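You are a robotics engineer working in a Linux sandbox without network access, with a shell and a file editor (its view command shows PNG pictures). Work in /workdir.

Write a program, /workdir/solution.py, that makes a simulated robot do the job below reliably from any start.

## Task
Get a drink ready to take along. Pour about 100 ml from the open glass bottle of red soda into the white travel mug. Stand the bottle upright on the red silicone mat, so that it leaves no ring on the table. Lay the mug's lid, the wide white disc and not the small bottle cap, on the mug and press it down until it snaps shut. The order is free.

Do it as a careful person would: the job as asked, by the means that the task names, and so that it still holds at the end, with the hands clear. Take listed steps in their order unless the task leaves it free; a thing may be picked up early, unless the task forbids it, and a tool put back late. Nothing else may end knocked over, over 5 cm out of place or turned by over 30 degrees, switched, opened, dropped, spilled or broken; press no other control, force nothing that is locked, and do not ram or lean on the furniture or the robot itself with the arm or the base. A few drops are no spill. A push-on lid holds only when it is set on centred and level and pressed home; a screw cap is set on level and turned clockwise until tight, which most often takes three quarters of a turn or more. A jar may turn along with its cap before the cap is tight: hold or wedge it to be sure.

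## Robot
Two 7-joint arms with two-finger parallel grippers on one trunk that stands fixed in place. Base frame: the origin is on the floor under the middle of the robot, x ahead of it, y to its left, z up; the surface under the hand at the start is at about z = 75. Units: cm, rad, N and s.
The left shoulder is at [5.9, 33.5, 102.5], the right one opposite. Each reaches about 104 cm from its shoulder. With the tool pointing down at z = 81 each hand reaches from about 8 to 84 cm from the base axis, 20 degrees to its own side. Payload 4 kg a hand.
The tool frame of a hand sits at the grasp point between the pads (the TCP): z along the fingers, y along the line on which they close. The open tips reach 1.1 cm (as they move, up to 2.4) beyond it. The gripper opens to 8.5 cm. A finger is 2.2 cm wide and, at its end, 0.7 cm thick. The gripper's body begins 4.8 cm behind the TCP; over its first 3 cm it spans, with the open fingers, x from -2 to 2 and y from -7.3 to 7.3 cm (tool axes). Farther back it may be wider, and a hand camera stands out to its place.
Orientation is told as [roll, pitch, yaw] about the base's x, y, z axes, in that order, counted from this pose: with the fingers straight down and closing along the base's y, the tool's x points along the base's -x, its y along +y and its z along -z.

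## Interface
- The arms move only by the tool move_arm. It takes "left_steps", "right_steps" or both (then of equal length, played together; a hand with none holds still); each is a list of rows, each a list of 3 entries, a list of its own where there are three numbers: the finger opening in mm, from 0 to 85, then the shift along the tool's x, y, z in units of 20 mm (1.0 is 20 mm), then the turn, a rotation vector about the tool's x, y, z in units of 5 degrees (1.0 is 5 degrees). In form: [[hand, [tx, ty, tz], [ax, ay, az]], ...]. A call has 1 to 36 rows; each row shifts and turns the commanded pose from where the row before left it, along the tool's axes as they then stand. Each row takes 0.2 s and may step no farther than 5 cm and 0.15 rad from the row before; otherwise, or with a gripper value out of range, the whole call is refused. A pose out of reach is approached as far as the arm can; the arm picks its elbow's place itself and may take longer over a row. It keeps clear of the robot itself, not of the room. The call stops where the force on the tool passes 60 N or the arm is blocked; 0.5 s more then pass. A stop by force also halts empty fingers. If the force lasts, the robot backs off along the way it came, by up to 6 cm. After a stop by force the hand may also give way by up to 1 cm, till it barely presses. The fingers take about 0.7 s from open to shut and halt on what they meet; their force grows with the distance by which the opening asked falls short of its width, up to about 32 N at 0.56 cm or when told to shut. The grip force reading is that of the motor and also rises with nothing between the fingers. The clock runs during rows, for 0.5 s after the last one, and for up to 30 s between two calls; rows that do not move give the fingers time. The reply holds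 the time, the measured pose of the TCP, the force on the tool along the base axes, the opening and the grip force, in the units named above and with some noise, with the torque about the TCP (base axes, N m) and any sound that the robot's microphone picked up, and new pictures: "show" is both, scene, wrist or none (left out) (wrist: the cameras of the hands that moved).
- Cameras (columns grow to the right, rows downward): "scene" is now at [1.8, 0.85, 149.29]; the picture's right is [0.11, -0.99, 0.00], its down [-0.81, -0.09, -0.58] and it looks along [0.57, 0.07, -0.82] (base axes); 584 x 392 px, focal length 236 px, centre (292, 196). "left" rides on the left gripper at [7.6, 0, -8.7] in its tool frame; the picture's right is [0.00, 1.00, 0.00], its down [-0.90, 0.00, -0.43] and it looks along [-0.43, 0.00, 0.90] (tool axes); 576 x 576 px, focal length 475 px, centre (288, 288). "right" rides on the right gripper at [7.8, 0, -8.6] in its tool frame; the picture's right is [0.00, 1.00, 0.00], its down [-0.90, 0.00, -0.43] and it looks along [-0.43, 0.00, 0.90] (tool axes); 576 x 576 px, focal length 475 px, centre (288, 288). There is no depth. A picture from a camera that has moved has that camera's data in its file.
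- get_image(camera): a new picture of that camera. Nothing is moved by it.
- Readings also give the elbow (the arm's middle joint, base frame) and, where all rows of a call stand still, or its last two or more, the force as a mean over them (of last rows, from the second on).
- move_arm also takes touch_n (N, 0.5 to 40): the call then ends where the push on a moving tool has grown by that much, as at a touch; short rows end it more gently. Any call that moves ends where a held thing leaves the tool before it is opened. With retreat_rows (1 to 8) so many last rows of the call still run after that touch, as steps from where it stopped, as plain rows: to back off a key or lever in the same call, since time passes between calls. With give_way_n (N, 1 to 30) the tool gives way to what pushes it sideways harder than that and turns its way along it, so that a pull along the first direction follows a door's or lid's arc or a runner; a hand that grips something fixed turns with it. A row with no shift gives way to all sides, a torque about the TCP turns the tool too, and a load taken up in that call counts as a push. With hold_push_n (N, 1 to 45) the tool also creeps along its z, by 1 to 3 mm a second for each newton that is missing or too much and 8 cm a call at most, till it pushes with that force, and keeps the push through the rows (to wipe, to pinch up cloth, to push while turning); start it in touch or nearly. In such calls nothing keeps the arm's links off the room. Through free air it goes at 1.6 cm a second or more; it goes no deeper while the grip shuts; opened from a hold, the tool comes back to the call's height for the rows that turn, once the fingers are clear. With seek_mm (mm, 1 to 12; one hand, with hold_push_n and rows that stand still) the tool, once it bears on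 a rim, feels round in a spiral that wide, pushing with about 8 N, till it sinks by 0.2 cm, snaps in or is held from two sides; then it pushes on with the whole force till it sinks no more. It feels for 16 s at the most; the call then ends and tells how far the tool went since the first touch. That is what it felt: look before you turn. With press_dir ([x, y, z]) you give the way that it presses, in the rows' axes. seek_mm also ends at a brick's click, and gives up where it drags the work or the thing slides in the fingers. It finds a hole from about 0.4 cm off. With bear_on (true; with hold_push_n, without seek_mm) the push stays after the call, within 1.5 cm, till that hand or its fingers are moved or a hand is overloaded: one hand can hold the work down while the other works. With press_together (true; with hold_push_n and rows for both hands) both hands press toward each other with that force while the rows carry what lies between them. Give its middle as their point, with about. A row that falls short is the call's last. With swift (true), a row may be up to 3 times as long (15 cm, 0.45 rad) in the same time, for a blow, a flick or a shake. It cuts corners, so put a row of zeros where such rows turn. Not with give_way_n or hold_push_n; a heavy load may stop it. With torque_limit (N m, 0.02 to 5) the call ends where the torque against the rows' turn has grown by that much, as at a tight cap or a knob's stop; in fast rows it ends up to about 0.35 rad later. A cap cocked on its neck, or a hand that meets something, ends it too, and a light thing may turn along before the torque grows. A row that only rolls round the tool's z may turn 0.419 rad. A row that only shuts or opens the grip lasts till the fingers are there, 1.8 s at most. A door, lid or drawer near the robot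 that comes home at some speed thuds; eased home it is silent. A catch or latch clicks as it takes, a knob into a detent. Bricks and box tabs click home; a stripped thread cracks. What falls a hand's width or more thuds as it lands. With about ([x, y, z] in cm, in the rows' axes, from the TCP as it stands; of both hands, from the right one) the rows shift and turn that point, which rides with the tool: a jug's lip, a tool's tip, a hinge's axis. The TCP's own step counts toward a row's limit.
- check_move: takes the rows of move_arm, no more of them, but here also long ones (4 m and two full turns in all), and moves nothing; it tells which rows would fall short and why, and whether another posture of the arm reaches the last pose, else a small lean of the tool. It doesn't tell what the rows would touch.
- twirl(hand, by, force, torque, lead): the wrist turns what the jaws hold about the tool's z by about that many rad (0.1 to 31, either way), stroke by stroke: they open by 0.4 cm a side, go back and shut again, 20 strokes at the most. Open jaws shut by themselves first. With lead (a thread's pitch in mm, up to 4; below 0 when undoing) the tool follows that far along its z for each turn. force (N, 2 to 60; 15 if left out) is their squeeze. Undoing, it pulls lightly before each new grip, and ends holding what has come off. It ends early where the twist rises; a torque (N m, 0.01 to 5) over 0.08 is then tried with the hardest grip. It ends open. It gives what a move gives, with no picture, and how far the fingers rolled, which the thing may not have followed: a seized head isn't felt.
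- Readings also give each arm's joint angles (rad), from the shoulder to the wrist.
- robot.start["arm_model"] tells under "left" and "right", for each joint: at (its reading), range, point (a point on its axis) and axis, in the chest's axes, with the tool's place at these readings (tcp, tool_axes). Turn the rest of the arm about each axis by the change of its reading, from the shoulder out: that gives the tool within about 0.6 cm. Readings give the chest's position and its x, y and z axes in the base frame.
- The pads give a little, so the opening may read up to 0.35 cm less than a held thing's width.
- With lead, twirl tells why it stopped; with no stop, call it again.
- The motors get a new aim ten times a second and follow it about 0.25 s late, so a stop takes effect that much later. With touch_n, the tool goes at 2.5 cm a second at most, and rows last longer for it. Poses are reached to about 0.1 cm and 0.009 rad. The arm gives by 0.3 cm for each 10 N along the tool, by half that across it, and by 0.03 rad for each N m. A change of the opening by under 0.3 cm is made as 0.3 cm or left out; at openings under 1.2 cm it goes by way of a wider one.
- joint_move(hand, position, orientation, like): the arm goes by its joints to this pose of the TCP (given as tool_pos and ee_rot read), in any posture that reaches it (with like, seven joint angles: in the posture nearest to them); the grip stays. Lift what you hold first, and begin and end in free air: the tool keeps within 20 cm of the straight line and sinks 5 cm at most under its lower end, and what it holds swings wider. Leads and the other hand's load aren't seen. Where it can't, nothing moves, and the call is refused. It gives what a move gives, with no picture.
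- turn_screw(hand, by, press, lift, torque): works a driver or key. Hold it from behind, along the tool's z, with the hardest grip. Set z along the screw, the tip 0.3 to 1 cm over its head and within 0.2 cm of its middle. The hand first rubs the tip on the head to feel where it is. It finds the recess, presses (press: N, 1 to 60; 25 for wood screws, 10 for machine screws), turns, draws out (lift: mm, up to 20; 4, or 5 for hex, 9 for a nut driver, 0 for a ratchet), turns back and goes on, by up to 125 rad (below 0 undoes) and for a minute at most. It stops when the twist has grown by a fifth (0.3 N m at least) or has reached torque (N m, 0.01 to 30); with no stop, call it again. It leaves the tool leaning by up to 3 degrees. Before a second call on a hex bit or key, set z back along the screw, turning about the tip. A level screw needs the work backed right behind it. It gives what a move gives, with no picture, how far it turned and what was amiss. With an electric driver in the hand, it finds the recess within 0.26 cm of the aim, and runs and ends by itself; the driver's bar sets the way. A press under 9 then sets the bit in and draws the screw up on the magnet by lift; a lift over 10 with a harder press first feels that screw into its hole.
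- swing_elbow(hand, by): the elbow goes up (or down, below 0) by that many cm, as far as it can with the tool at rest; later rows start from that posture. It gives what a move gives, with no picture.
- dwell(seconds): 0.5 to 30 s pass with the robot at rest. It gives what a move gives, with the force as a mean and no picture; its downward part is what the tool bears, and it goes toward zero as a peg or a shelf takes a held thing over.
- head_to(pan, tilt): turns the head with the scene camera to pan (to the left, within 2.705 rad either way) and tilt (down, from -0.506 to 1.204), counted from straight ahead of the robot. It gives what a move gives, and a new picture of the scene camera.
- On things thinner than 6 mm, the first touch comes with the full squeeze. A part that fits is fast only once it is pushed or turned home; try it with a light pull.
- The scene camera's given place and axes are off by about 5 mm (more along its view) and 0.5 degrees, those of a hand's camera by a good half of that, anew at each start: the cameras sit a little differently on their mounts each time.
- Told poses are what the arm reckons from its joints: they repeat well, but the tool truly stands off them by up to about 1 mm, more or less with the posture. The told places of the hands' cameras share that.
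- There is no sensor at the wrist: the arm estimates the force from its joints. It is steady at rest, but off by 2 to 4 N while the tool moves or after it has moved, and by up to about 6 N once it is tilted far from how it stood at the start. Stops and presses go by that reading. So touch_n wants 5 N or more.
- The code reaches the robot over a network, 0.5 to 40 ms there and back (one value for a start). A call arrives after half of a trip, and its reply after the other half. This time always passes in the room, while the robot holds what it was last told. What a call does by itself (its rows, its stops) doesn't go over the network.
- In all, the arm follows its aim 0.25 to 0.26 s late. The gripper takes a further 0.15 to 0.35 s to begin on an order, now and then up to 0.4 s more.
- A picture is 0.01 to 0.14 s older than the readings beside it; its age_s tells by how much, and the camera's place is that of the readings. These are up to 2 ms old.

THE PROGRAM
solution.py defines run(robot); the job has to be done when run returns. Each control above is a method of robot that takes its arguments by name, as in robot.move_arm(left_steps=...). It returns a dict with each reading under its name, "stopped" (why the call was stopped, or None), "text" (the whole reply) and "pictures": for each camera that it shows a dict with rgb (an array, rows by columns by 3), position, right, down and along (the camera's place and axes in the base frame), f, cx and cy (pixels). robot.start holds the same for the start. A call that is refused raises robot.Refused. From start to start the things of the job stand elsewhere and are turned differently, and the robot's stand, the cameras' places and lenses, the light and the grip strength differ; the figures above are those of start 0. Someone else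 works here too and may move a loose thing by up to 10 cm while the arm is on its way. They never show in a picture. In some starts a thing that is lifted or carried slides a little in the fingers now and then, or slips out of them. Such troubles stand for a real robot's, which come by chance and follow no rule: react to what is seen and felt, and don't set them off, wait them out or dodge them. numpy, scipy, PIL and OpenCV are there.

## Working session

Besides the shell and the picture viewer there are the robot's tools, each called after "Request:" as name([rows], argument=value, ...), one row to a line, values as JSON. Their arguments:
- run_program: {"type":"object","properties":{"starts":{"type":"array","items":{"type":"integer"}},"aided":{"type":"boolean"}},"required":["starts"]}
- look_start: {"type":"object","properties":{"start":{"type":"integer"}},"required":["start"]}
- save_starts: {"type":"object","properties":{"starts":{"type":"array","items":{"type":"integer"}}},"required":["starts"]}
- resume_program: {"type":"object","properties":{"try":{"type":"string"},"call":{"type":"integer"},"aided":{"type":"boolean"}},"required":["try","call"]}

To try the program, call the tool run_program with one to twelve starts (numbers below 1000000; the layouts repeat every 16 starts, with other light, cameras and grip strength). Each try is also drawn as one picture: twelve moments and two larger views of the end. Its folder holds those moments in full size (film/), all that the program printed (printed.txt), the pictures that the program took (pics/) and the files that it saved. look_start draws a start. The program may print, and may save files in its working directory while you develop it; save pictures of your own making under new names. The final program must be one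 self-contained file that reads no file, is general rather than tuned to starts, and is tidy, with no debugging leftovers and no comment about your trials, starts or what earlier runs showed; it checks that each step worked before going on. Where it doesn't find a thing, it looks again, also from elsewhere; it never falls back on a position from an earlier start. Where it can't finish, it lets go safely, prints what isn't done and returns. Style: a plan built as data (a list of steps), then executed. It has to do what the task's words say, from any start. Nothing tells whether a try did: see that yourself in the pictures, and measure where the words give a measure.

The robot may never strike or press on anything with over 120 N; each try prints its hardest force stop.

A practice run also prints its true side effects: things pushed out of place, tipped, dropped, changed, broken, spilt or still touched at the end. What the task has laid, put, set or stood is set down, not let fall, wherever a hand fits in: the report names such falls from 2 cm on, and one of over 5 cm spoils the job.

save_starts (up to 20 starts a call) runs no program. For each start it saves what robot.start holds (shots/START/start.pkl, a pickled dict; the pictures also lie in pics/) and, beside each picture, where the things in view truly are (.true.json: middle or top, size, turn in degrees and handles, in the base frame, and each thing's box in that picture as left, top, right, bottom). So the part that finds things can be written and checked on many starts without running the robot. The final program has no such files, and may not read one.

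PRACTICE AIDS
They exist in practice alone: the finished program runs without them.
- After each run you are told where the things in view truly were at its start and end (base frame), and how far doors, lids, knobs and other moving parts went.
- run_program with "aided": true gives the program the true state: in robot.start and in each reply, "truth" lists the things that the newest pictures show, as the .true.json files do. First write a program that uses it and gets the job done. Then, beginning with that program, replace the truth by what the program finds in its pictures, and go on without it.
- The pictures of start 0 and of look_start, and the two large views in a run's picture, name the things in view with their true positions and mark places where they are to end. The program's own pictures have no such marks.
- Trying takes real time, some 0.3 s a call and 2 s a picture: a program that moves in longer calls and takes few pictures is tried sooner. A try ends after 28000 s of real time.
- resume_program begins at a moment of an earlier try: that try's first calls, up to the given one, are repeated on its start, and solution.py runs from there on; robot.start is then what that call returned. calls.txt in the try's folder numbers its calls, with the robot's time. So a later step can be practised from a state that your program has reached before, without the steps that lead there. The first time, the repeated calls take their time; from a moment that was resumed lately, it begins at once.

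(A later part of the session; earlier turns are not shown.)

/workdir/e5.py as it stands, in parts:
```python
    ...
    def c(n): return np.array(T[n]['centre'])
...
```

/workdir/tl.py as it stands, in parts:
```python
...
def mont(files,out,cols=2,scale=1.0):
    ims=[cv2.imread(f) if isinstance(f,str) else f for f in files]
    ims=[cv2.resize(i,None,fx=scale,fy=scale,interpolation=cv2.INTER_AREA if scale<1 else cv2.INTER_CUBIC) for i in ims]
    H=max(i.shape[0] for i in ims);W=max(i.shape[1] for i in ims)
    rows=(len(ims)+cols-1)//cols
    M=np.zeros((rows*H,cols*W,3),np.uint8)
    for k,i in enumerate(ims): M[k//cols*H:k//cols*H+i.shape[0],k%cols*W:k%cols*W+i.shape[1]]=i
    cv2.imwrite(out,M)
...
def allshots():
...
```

```bash
cd /workdir && ls && cat tl.py && cat lib0.py && cat src/10_head.py src/20_see.py && cat t1.py
```

```text
e1.py
e2.py
e3.py
e4.py
e5.py
kin.py
lib0.py
pics
runs
shots
solution.py
src
start0
t1.py
tl.py
import pickle, json, glob, numpy as np, cv2
def load(s): return pickle.load(open(f'/workdir/shots/{s}/start.pkl','rb'))
def truth(s):
    T={}
    for c in ('scene','left','right'):
        for t in json.load(open(f'/workdir/shots/{s}/pics/000_{c}.true.json'))['things']:
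            T.setdefault(t['name'],t)
    return T
def mont(files,out,cols=2,scale=1.0):
    ims=[cv2.imread(f) if isinstance(f,str) else f for f in files]
    ims=[cv2.resize(i,None,fx=scale,fy=scale,interpolation=cv2.INTER_AREA if scale<1 else cv2.INTER_CUBIC) for i in ims]
    H=max(i.shape[0] for i in ims);W=max(i.shape[1] for i in ims)
    rows=(len(ims)+cols-1)//cols
    M=np.zeros((rows*H,cols*W,3),np.uint8)
    for k,i in enumerate(ims): M[k//cols*H:k//cols*H+i.shape[0],k%cols*W:k%cols*W+i.shape[1]]=i
    cv2.imwrite(out,M)
def rpic(path):
    d=json.load(open(path+'.json'))
    for k in ('position','right','down','along'): d[k]=np.array(d[k])
    d['rgb']=cv2.imread(path+'.png')[:,:,::-1].copy()
    return d
def proj(c,P):
    d=np.asarray(P,float)-c['position']; z=d@c['along']
    return np.stack([c['cx']+c['f']*(d@c['right'])/z,c['cy']+c['f']*(d@c['down'])/z],-1)
def rect(c,O,U,V,us,vs):
    P=np.asarray(O)+us[None,:,None]*np.asarray(U)+vs[:,None,None]*np.asarray(V)
    q=proj(c,P).astype(np.float32)
    return cv2.remap(c['rgb'],q[...,0]-0.5,q[...,1]-0.5,cv2.INTER_CUBIC)
def allshots():
    out=[]
    for f in sorted(glob.glob('/workdir/runs/006_*/shots.pkl'),key=lambda s:int(s.split('start')[1].split('/')[0])):
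        S=pickle.load(open(f,'rb')); T=S[-1][3]
        m=np.array(T['silicone iron rest']['centre'][:2])
        tr={'bottle':np.array(T['cranberry soda bottle']['centre'][:2]),'mug':np.array(T['white travel mug']['centre'][:2]),'mat':m,'lid':m+[-8,-25]}
        for tag,k,p,_,last in S: out.append((int(f.split('start')[1].split('/')[0]),tag,k,p,tr))
    return out
import numpy as np, json, pickle
from scipy.spatial.transform import Rotation as Rot
R0=np.diag([-1.,1.,-1.])
def rot_of(rpy): return Rot.from_euler('xyz',rpy).as_matrix()@R0
def rpy_of(R): return Rot.from_matrix(R@R0).as_euler('xyz')
def unit(v): v=np.asarray(v,float); return v/np.linalg.norm(v)
def tool_R(az,pitch,cam_up=True):
    z=np.array([np.cos(az)*np.cos(pitch),np.sin(az)*np.cos(pitch),-np.sin(pitch)])
    x=np.array([np.cos(az)*np.sin(pitch),np.sin(az)*np.sin(pitch),np.cos(pitch)])
    if not cam_up: x=-x
    return np.column_stack([x,np.cross(z,x),z])
class Bot:
    def __init__(s,robot):
        s.r=robot; s.last=robot.start; s.open={'left':85,'right':85}
    def pose(s,h): return np.array(s.last[h+'_tool_pos'],float),rot_of(s.last[h+'_ee_rot'])
    def rows(s,h,path,step=4.0,turn=0.14):
        p,R=s.pose(h); out=[]
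        for q,Q in path:
            q=np.asarray(q,float)
            w=Rot.from_matrix(R.T@Q).as_rotvec()
            n=max(1,int(np.ceil(max(np.linalg.norm(q-p)/step,np.linalg.norm(w)/turn))))
            d=(q-p)/n
            for i in range(n):
                out.append([s.open[h],list(R.T@d/2),list(np.degrees(w/n)/5)])
                R=R@Rot.from_rotvec(w/n).as_matrix()
            p=q
        return out
    def go(s,h,p,R=None,step=4.0,turn=0.14,**k):
        if R is None: R=s.pose(h)[1]
        rows=s.rows(h,[(p,R)],step,turn)
        for i in range(0,len(rows),36):
            s.last=s.r.move_arm(**{h+'_steps':rows[i:i+36]},**k)
            if s.last['stopped']: break
        q,Q=s.pose(h)
        print('go',h,np.round(p,1),'err',np.round(q-p,2),np.round(Rot.from_matrix(R.T@Q).magnitude(),3),'F',s.last[h+'_force'],'q',s.last[h+'_joint angles'],'el',s.last[h+'_elbow'],s.last['stopped'],'t',s.last['clock'])
        return s.last
    def grip(s,h,w,n=4):
        s.open[h]=w
        s.last=s.r.move_arm(**{h+'_steps':[[w,[0,0,0],[0,0,0]]]*n})
        print('grip',h,w,s.last[h+'_width'],s.last[h+'_grip_force'],s.last[h+'_force'])
    def pic(s,c):
        r=s.r.get_image(camera=c); return r
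    def look(s,h,target,az,pitch,dist,cam_up=True):
        # camera axis along (az,pitch) at the target
        tilt=np.arcsin(0.43)
        R=tool_R(az,pitch-tilt if cam_up else pitch+tilt,cam_up)
        al=R@np.array([-0.43,0,0.903])
        return np.asarray(target)-al*dist-R@np.array([7.7,0,-8.65]),R
def find(T,name):
    return [t for t in T if t['name']==name]
import warnings; warnings.filterwarnings('ignore')
import builtins
_log=open('log.txt','w')
def print(*a): builtins.print(*a,file=_log,flush=True)
"""Pour 100 ml of soda into the travel mug, stand the bottle on the mat and snap the lid on.

The right hand lifts the bottle out from among the other things by its neck and stands it on
the mat. The left hand takes it by the body and pours in portions while the right hand's camera
reads the level in the mug, and stands it back on the mat. The right hand then fits the lid.
Lengths are in cm and angles in rad, in the base frame.
"""
import warnings
from collections import namedtuple

import cv2
import numpy as np
from scipy import ndimage
from scipy.spatial.transform import Rotation

warnings.filterwarnings("ignore", message="Gimbal lock")
deg = np.radians
UP = np.array([0.0, 0.0, 1.0])

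# ---------------------------------------------------------------- the things

TABLE_Z = 75.0
MAT_THICK, MAT_AREA = 0.4, 390.0
BOTTLE_R, BOTTLE_H, MOUTH_R = 3.05, 21.2, 1.25
BAND_LOW, BAND_HIGH = 8.14, 10.48           # the label's red band, above the bottle's foot
MUG_H, MUG_DEPTH = 12.5, 12.2
MUG_R, MUG_INNER_R, MUG_FLOOR_R = 3.42, 3.2, 3.0
LID_R, LID_TOP_R, LID_H = 3.55, 3.25, 1.0
RIM_Z = TABLE_Z + MUG_H

# ---------------------------------------------------------------- seeing


def unit(v):
    return v / np.linalg.norm(v, axis=-1, keepdims=True)


def at_height(xy, z):
    """Points with the given x and y at height z."""
    xy = np.asarray(xy, float)[..., :2]
    return np.concatenate([xy, np.full(xy.shape[:-1] + (1,), float(z))], axis=-1)


def spokes(angles):
    return np.stack([np.cos(angles), np.sin(angles), np.zeros_like(angles)], axis=-1)


def ring(count):
    return spokes(np.arange(count) * 2 * np.pi / count)


class View:
    """A picture with its camera; looks up image channels at points of the room."""

    def __init__(self, picture):
        self.origin = np.array(picture["position"], float)
        self.axes = unit(np.array([picture[k] for k in ("right", "down", "along")], float))
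        self.f = picture["f"]
        self.centre = np.array([picture["cx"], picture["cy"]]) - 0.5
        rgb = cv2.GaussianBlur(np.asarray(picture["rgb"], np.float32), (0, 0), 0.6)
        rgb /= max(np.percentile(rgb[..., 0], 80), 60.0)
        self.r, self.g, self.b = (np.ascontiguousarray(rgb[..., i]) for i in range(3))
        self.redness = self.r - self.g
        self.paleness = (rgb.min(axis=2) + 0.02) / (rgb.max(axis=2) + 0.02)
        self.relief = np.hypot(cv2.Sobel(self.g, -1, 1, 0), cv2.Sobel(self.g, -1, 0, 1)) / 8

    def pixels(self, points):
        local = (points - self.origin) @ self.axes.T
        return self.centre + self.f * local[..., :2] / np.maximum(local[..., 2:], 0.01)

    def shows(self, points, margin=0):
        uv = self.pixels(points)
        size = np.array(self.g.shape[::-1])
        return ((uv >= margin) & (uv <= size - 1 - margin)).all(axis=-1)

    def read(self, channel, points):
        uv = self.pixels(points)
        return ndimage.map_coordinates(channel, [uv[..., 1], uv[..., 0]], order=1, mode="nearest")

    def pixel_size(self, points):
        return np.linalg.norm(points - self.origin, axis=-1, keepdims=True) / self.f

    def facing(self, points, spread):
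        """Level directions, spread round the one that leads from each point to the camera."""
        towards = self.origin - points
        return spokes(np.arctan2(towards[:, 1], towards[:, 0])[:, None] + spread)


def mug_score(view, xy):
    """How well a light rim round a darker, colourless hollow shows at each place."""
    rim = at_height(xy, RIM_Z)[:, None]
    out = ring(32)
    gap = np.maximum(1.3 * view.pixel_size(rim), 0.08)
    light = view.read(view.g, rim + out * (MUG_INNER_R + gap))
    dark = view.read(view.g, rim + out * (MUG_INNER_R - gap))
    contrast = (light - dark) / (light + dark + 0.1)
    edge = np.clip(contrast / 0.12, -1, 1).mean(axis=1)
    pale = np.median(view.read(view.paleness, rim + out[::2] * 2.85), axis=1)
    return edge * np.clip((pale - 0.25) / 0.25, 0, 1) * view.shows(rim[:, 0], 10)


def lid_score(view, xy, base=TABLE_Z):
    """How well a plain pale disc of the lid's size, lying alone, shows at each place."""
    top = at_height(xy, base + LID_H)[:, None]
    out = ring(32)
    gap = np.maximum(1.0 * view.pixel_size(top), 0.1)
    radii = (LID_TOP_R - gap, (LID_TOP_R + LID_R) / 2, LID_R + gap)
    profile = np.array([view.read(view.b, top + out * r) for r in radii])
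    edge = np.clip(np.ptp(profile, axis=0) / 0.08, 0, 1).mean(axis=1)
    face = np.concatenate([out[::4] * 1.0, out[2::4] * 1.8, out[::2] * 2.3])
    inside = view.read(view.b, top + face)
    uneven = np.abs(inside - np.median(inside, axis=1, keepdims=True)).mean(axis=1)
    clutter = np.median(view.read(view.relief, top + np.concatenate([out * 5.0, out * 6.0])), axis=1)
    pale = np.median(view.read(view.paleness, top + face), axis=1)
    plain = np.exp(-uneven / 0.1 - clutter / 0.04)
    return edge * plain * np.clip((pale - 0.4) / 0.2, 0, 1) * view.shows(top[:, 0], 10)


def bottle_score(view, xy, base=TABLE_Z):
    """How well the label's red band, light below and dark above, shows at each place."""
    foot = at_height(xy, base)
    wall = foot[:, None] + BOTTLE_R * view.facing(foot, deg(np.linspace(-60, 60, 9)))
    beside = foot[:, None] + (BOTTLE_R + 0.9) * view.facing(foot, deg(np.array([-90, 90])))
    middle = (BAND_LOW + BAND_HIGH) / 2

    def at(channel, height, points=wall):
        return view.read(channel, points + UP * height)

    band = np.minimum(at(view.redness, middle - 0.45), at(view.redness, middle + 0.35))
    label = np.clip((band - at(view.redness, BAND_LOW - 0.9)) / 0.35, 0, 1).mean(axis=1)
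    soda = np.clip((at(view.r, middle) - at(view.r, BAND_HIGH + 2.0)) / 0.2, -1, 1).mean(axis=1)
    narrow = np.clip((band.mean(axis=1) - at(view.redness, middle, beside).mean(axis=1)) / 0.2, 0, 1)
    return label * (1 + soda) / 2 * (1 + narrow) / 2 * view.shows(foot + UP * middle, 10)


def grid(centre, reach, step):
    """Places on a square grid round a centre."""
    axes = [np.arange(c - r, c + r + step / 2, step) for c, r in zip(centre, np.broadcast_to(reach, 2))]
    return np.stack(np.meshgrid(*axes, indexing="ij"), axis=-1).reshape(-1, 2)


def peaks(score, places, count, apart=5.0):
    """The best few places of a score that lie apart from each other, with their scores."""
    values = np.concatenate([score(part) for part in np.array_split(places, 1 + len(places) // 4000)])
    found = []
    for _ in range(count):
        best = values.argmax()
        found.append((places[best], float(values[best])))
        values[np.linalg.norm(places - places[best], axis=1) < apart] = -np.inf
    return found
from tl import *
import time,sys
exec(open('src/10_head.py').read()+open('src/20_see.py').read())
A=[a for a in allshots() if a[1]=='survey' and a[2]=='scene']
for s in range(16):
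    T=truth(s); m=np.array(T['silicone iron rest']['centre'][:2])
    A.append((s,'start','scene',load(s)['pictures']['scene'],{'bottle':np.array(T['cranberry soda bottle']['centre'][:2]),'mug':np.array(T['white travel mug']['centre'][:2]),'mat':m,'lid':m+[-8,-25]}))
G=grid((62,0),(40,45),0.4)
for s,tag,k,p,tr in A:
    v=View(p); out=f'{s:3d} {tag[:3]} '; t=time.time()
    for n,f in (('bottle',bottle_score),('mug',mug_score),('lid',lid_score)):
        P=peaks(lambda xy:f(v,xy),G,3)
        good=[(q,w) for q,w in P if np.linalg.norm(q-tr[n])<3.5]; bad=[(q,w) for q,w in P if np.linalg.norm(q-tr[n])>=3.5]
        out+=f'| {n} '+(f'{good[0][1]:.2f} e{np.linalg.norm(good[0][0]-tr[n]):.1f}' if good else '----     ')+f' vs {bad[0][1]:.2f} {np.round(bad[0][0]-tr["mat"]).astype(int)}'.ljust(19)
    print(out,round(time.time()-t,1))
```

```bash
cd /workdir && cat e2.py && cat e4.py && cat e5.py && cat kin.py && ls runs && ls runs/006_start7 runs/006_start7/pics
```

```text
D=np.radians
S=np.array([5.9,-33.5,102.5])
def run(robot):
    b=Bot(robot); T={}
    def upd(r):
        for t in r.get('truth') or []: T[t['name']]=t
        return r
    def pic(c): return upd(b.pic(c))
    def c(n): return np.array(T[n]['centre'])
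    upd(robot.start)
    def jm(h,p,R,like):
        b.last=robot.joint_move(hand=h,position=list(p),orientation=list(rpy_of(R)),like=like)
        print('jm',h,b.last[h+'_tool_pos'],b.last[h+'_joint angles'],b.last[h+'_force'],b.last['stopped'],b.last['clock'])
    def dwell(t,h):
        b.last=robot.dwell(seconds=t); print('dwell',b.last[h+'_force'],b.last[h+'_ft_torque'],b.last[h+'_width'],b.last['clock'])
    jm('left',[45,42,104],tool_R(D(-90),0),[-0.6,0.8,0.1,1.6,2.3,-1.7,-0.5])
    jm('right',[36,-36,114],tool_R(D(30),D(90),False),[0,0.1,0,1.5,0,1.5,-2.5])
    r=upd(robot.head_to(pan=0.0,tilt=0.9)); print(r['text'])
    B=c('cranberry soda bottle'); M=c('white travel mug'); mat=c('silicone iron rest')
    azr=lambda p:np.arctan2(p[1]-S[1],p[0]-S[0])+D(20)
    wd=lambda p,R:np.linalg.norm(p-31*R[:,2]-S)
    place=mat[:2]+[-2,0]
    W=[np.r_[B[:2],93.7],np.r_[B[:2],108.7],np.r_[place,108.7],np.r_[place,94.1]]
    for pitch in (70,60,50,40,35):
        if max(wd(p,tool_R(azr(p),D(pitch),False)) for p in W)<70.5: break
    Rs=[tool_R(azr(p),D(pitch),False) for p in W]
    b.go('right',W[0]-Rs[0][:,2]*18,Rs[0]); pic('right')
    b.go('right',W[0]-Rs[0][:,2]*8,Rs[0]); pic('right')
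    B=c('cranberry soda bottle'); W[0][:2]=W[1][:2]=B[:2]
    b.go('right',W[0],Rs[0],step=1.5); dwell(1,'right'); pic('right')
    b.grip('right',0); pic('right')
    b.go('right',W[0]+[0,0,2],step=0.7); dwell(1,'right'); pic('right')
    b.go('right',W[1],step=2.5); b.go('right',W[2],Rs[2],step=3); dwell(1,'right'); pic('right'); pic('scene')
    b.go('right',W[3]+[0,0,1.5],step=2.5)
    b.go('right',W[3]-[0,0,1],step=0.25,touch_n=6); print(b.last['text'])
    b.grip('right',85); pic('right')
    b.go('right',W[3]-Rs[3][:,2]*12); 
    b.go('right',[40,-30,114],tool_R(D(60),D(90),False))
    RL=tool_R(D(-90),0); hg=8.5
    G=np.r_[place,75.4+hg]
    b.go('left',G+[0,16,6],RL); pic('left')
    G[:2]=c('cranberry soda bottle')[:2]
    b.go('left',G+[0,8,0],RL); pic('left')
    b.go('left',G,step=1.5); dwell(1,'left'); b.grip('left',0); pic('left')
    b.go('left',G+[0,0,2],step=0.7); dwell(1,'left'); pic('left')
    b.go('left',G+[0,0,9],step=2); pic('scene')
    M=c('white travel mug')
    def pour_pose(th):
        th=D(th); a=np.array([np.sin(th),0,np.cos(th)]); e=np.array([np.cos(th),0,-np.sin(th)])
        z=max(87.5+2.2, 82+21.2*np.cos(th)+1.8*np.sin(th))
        L=np.r_[M[0]-0.8,M[1],z]
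        return L-1.25*e-(21.2-hg)*a, Rot.from_rotvec([0,th,0]).as_matrix()@RL
    p,R=pour_pose(50)
    b.go('left',np.r_[p[:2],G[2]+9],step=3)
    RW=tool_R(D(90),D(90),False); C=np.r_[M[0],M[1]-7.5,87.5+25]
    b.go('right',C-RW@[7.7,0,-8.65],RW); pic('right')
    b.go('left',p,R,turn=0.08); pic('right'); pic('scene')
    for th in range(55,92,3):
        b.go('left',*pour_pose(th),turn=0.03)
        print('theta',th, b.last['text'].split('head pan')[1])
        dwell(1,'left'); dwell(2,'left'); pic('right')
        if th in (76,85): pic('left'); pic('scene')
    print({k:v for k,v in T.items() if 'mug' in k or 'cran' in k})
    for th in (80,70,60,50): b.go('left',*pour_pose(th),turn=0.08)
    pic('right')
    b.go('left',np.r_[p[:2],G[2]+9],RL,turn=0.1); pic('right')
    b.go('right',[40,-30,114],tool_R(D(60),D(90),False))
    b.go('left',G+[0,0,9],step=3); b.go('left',G+[0,0,1.5],step=2); pic('left')
    b.go('left',G-[0,0,1],step=0.25,touch_n=6); b.grip('left',85)
    b.go('left',G+[0,12,0.3],step=2); pic('left'); b.go('left',[45,48,104])
    L=np.r_[mat[:2]+[-8,-25],75]
    RD=tool_R(D(80),D(90),False)
    b.go('right',L+[0,0,16],RD); pic('right')
    L[:2]=c('mug lid')[:2]
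    b.go('right',L+[0,0,4],RD); pic('right')
    b.go('right',L+[0,0,0.5],step=0.25,touch_n=6)
    b.go('right',b.pose('right')[0]+[0,0,0.7]); b.grip('right',0); pic('right')
    b.go('right',L+[0,0,20]); pic('right')
    M=c('white travel mug')
    b.go('right',np.r_[M[:2],93]); pic('right')
    b.go('right',np.r_[M[:2],90.5]); pic('right')
    b.go('right',np.r_[M[:2],87],step=0.2,touch_n=6); print(b.last['text']); pic('right')
    b.grip('right',85); b.go('right',np.r_[M[:2],95]); print(pic('right')['truth'])
    b.grip('right',0); b.go('right',np.r_[M[:2],92])
    b.go('right',np.r_[M[:2],88],step=0.2,touch_n=6); print(b.last['text'])
    b.last=robot.move_arm(right_steps=[[0,[0,0,0],[0,0,0]]]*15,hold_push_n=35); print(b.last['text'])
    b.go('right',np.r_[M[:2],100]); print(pic('right')['truth'])
D=np.radians
def run(robot):
    b=Bot(robot); b.open['left']=0
    M=np.array([54,-7.2]); hg=8.5; RL=tool_R(D(-90),0)
    def pour_pose(th):
        th=D(th); a=np.array([np.sin(th),0,np.cos(th)]); e=np.array([np.cos(th),0,-np.sin(th)])
        z=max(87.5+2.2, 82+21.2*np.cos(th)+1.8*np.sin(th))
        L=np.r_[M[0]-0.8,M[1],z]
        return L-1.25*e-(21.2-hg)*a, Rot.from_rotvec([0,th,0]).as_matrix()@RL
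    def hold(n,every):
        for i in range(n):
            b.last=robot.dwell(seconds=0.5); print('F',b.last['clock'],b.last['left_force'][2],b.last['left_ft_torque'][1],[l for l in b.last['text'].split('\n') if 'heard' in l])
            if i%every==every-1: b.pic('right'); print('PIC')
    b.pic('right')
    b.go('left',*pour_pose(85),turn=D(0.3)); b.pic('right'); hold(9,3)
    b.go('left',*pour_pose(87.5),turn=D(0.3)); b.pic('right'); hold(24,4)
    b.go('left',*pour_pose(80),turn=D(1)); b.pic('right'); hold(18,3)
D=np.radians
S=np.array([5.9,-33.5,102.5])
def run(robot):
    b=Bot(robot); T={}; shots=[]
    def upd(r,tag):
        for t in r.get('truth') or []: T[t['name']]=t
        for k,p in r['pictures'].items(): shots.append((tag,k,p,{n:dict(t) for n,t in T.items()},dict(b.last,pictures=None)))
        return r
    def pic(c,tag): return upd(b.pic(c),tag)
    def c(n): return np.array(T[n]['centre'])
    upd(robot.start,'start')
    def jm(h,p,R,like):
        b.last=robot.joint_move(hand=h,position=list(p),orientation=list(rpy_of(R)),like=like)
        print('jm',h,b.last[h+'_tool_pos'],b.last[h+'_joint angles'],b.last[h+'_force'],b.last['stopped'],b.last['clock'])
    jm('left',[42,46,108],tool_R(D(-65),0),[-0.7,0.7,0.0,1.9,2.1,-1.5,-0.5])
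    jm('right',[33,-38,116],tool_R(D(30),D(90),False),[0,0.1,0,1.5,0,1.5,-2.5])
    r=upd(robot.head_to(pan=0.0,tilt=0.9),'survey'); pic('left','survey'); pic('right','survey')
    BN='cranberry soda bottle'
    B=c(BN); M=c('white travel mug'); mat=c('silicone iron rest')
    azr=lambda p:np.arctan2(p[1]-S[1],p[0]-S[0])+D(20)
    wd=lambda p,R:np.linalg.norm(p-31*R[:,2]-S)
    def over(P,z,tag,back):
        for pitch in (90,80,70,60,50,40):
            R=tool_R(azr(P),D(pitch),False); p=np.r_[P[:2],z]-back*np.r_[np.cos(azr(P)),np.sin(azr(P)),0]
            if wd(p,R)<70.5: break
        b.go('right',p,R); pic('right',tag)
    over(M,104,'mug',3)
    L=np.r_[mat[:2]+[-8,-25],75]
    over(L,100,'lid',3)
    for pitch in (70,60,50,40,35):
        R=tool_R(azr(B),D(pitch),False)
        if wd(np.r_[B[:2]-[3,0],109.4],R)<70.5: break
    G=np.r_[B[:2],94.9]
    b.go('right',G-R[:,2]*16-6*unit(R[:,2]*[1,1,0]),R); pic('right','bottle')
    b.go('right',G-R[:,2]*7,R); pic('right','bottle2')
    pickle.dump(shots,open('shots.pkl','wb'))
from tl import *
from lib0 import *
from scipy.optimize import least_squares
AM=load(0)['arm_model']; CH=np.array([0,0,102.48])
def fk(h,q,pts=False):
    m=AM[h]; R=np.eye(3); t=np.zeros(3); P=[]
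    for p,a,q0,qi in zip(m['point'],m['axis'],m['at'],q):
        p=np.array(p); P.append(R@p+t+CH)
        Q=Rot.from_rotvec(unit(a)*(qi-q0)).as_matrix()
        t=t+R@(p-Q@p); R=R@Q
    out=(R@m['tcp']+t+CH, R@np.array(m['tool_axes']).T)
    return out+(np.array(P),) if pts else out
def ik(h,p,R,like,w=0.3):
    rg=np.array(AM[h]['range'])
    def res(q):
        a,A=fk(h,q)
        return np.r_[a-p,40*Rot.from_matrix(A@R.T).as_rotvec(),w*(q-like)*[1,1,2,1,1,.5,.3]]
    r=least_squares(res,np.clip(like,rg[:,0]+.02,rg[:,1]-.02),bounds=(rg[:,0]+.01,rg[:,1]-.01))
    return r.x,np.linalg.norm(r.fun[:6])
002_start1
003_start1
004_start0
004_start2
004_start3
004_start4
004_start5
004_start6
005_start1
006_start10
006_start11
006_start12
006_start13
006_start14
006_start15
006_start16
006_start20
006_start22
006_start7
006_start8
006_start9
runs/006_start7:
calls.txt
film
film.png
log.txt
pics
printed.txt
shots.pkl
solution.py

runs/006_start7/pics:
000_left.json
000_left.png
000_right.json
000_right.png
000_scene.json
000_scene.png
005_scene.json
005_scene.png
006_left.json
006_left.png
007_right.json
007_right.png
009_right.json
009_right.png
012_right.json
012_right.png
014_right.json
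014_right.png
017_right.json
017_right.png
```

```bash
cd /workdir && python -c "
from tl import *
A=allshots()
mont([cv2.cvtColor(a[3]['rgb'],cv2.COLOR_RGB2BGR) for a in A if a[1]=='survey' and a[2]=='scene'][:6],'/tmp/a.png',2,1.5)
mont([cv2.cvtColor(a[3]['rgb'],cv2.COLOR_RGB2BGR) for a in A if a[1]=='mug'],'/tmp/b.png',4,0.75)
mont([cv2.cvtColor(a[3]['rgb'],cv2.COLOR_RGB2BGR) for a in A if a[1]=='lid'],'/tmp/c.png',4,0.75)
"
```

```text
(no output)
```

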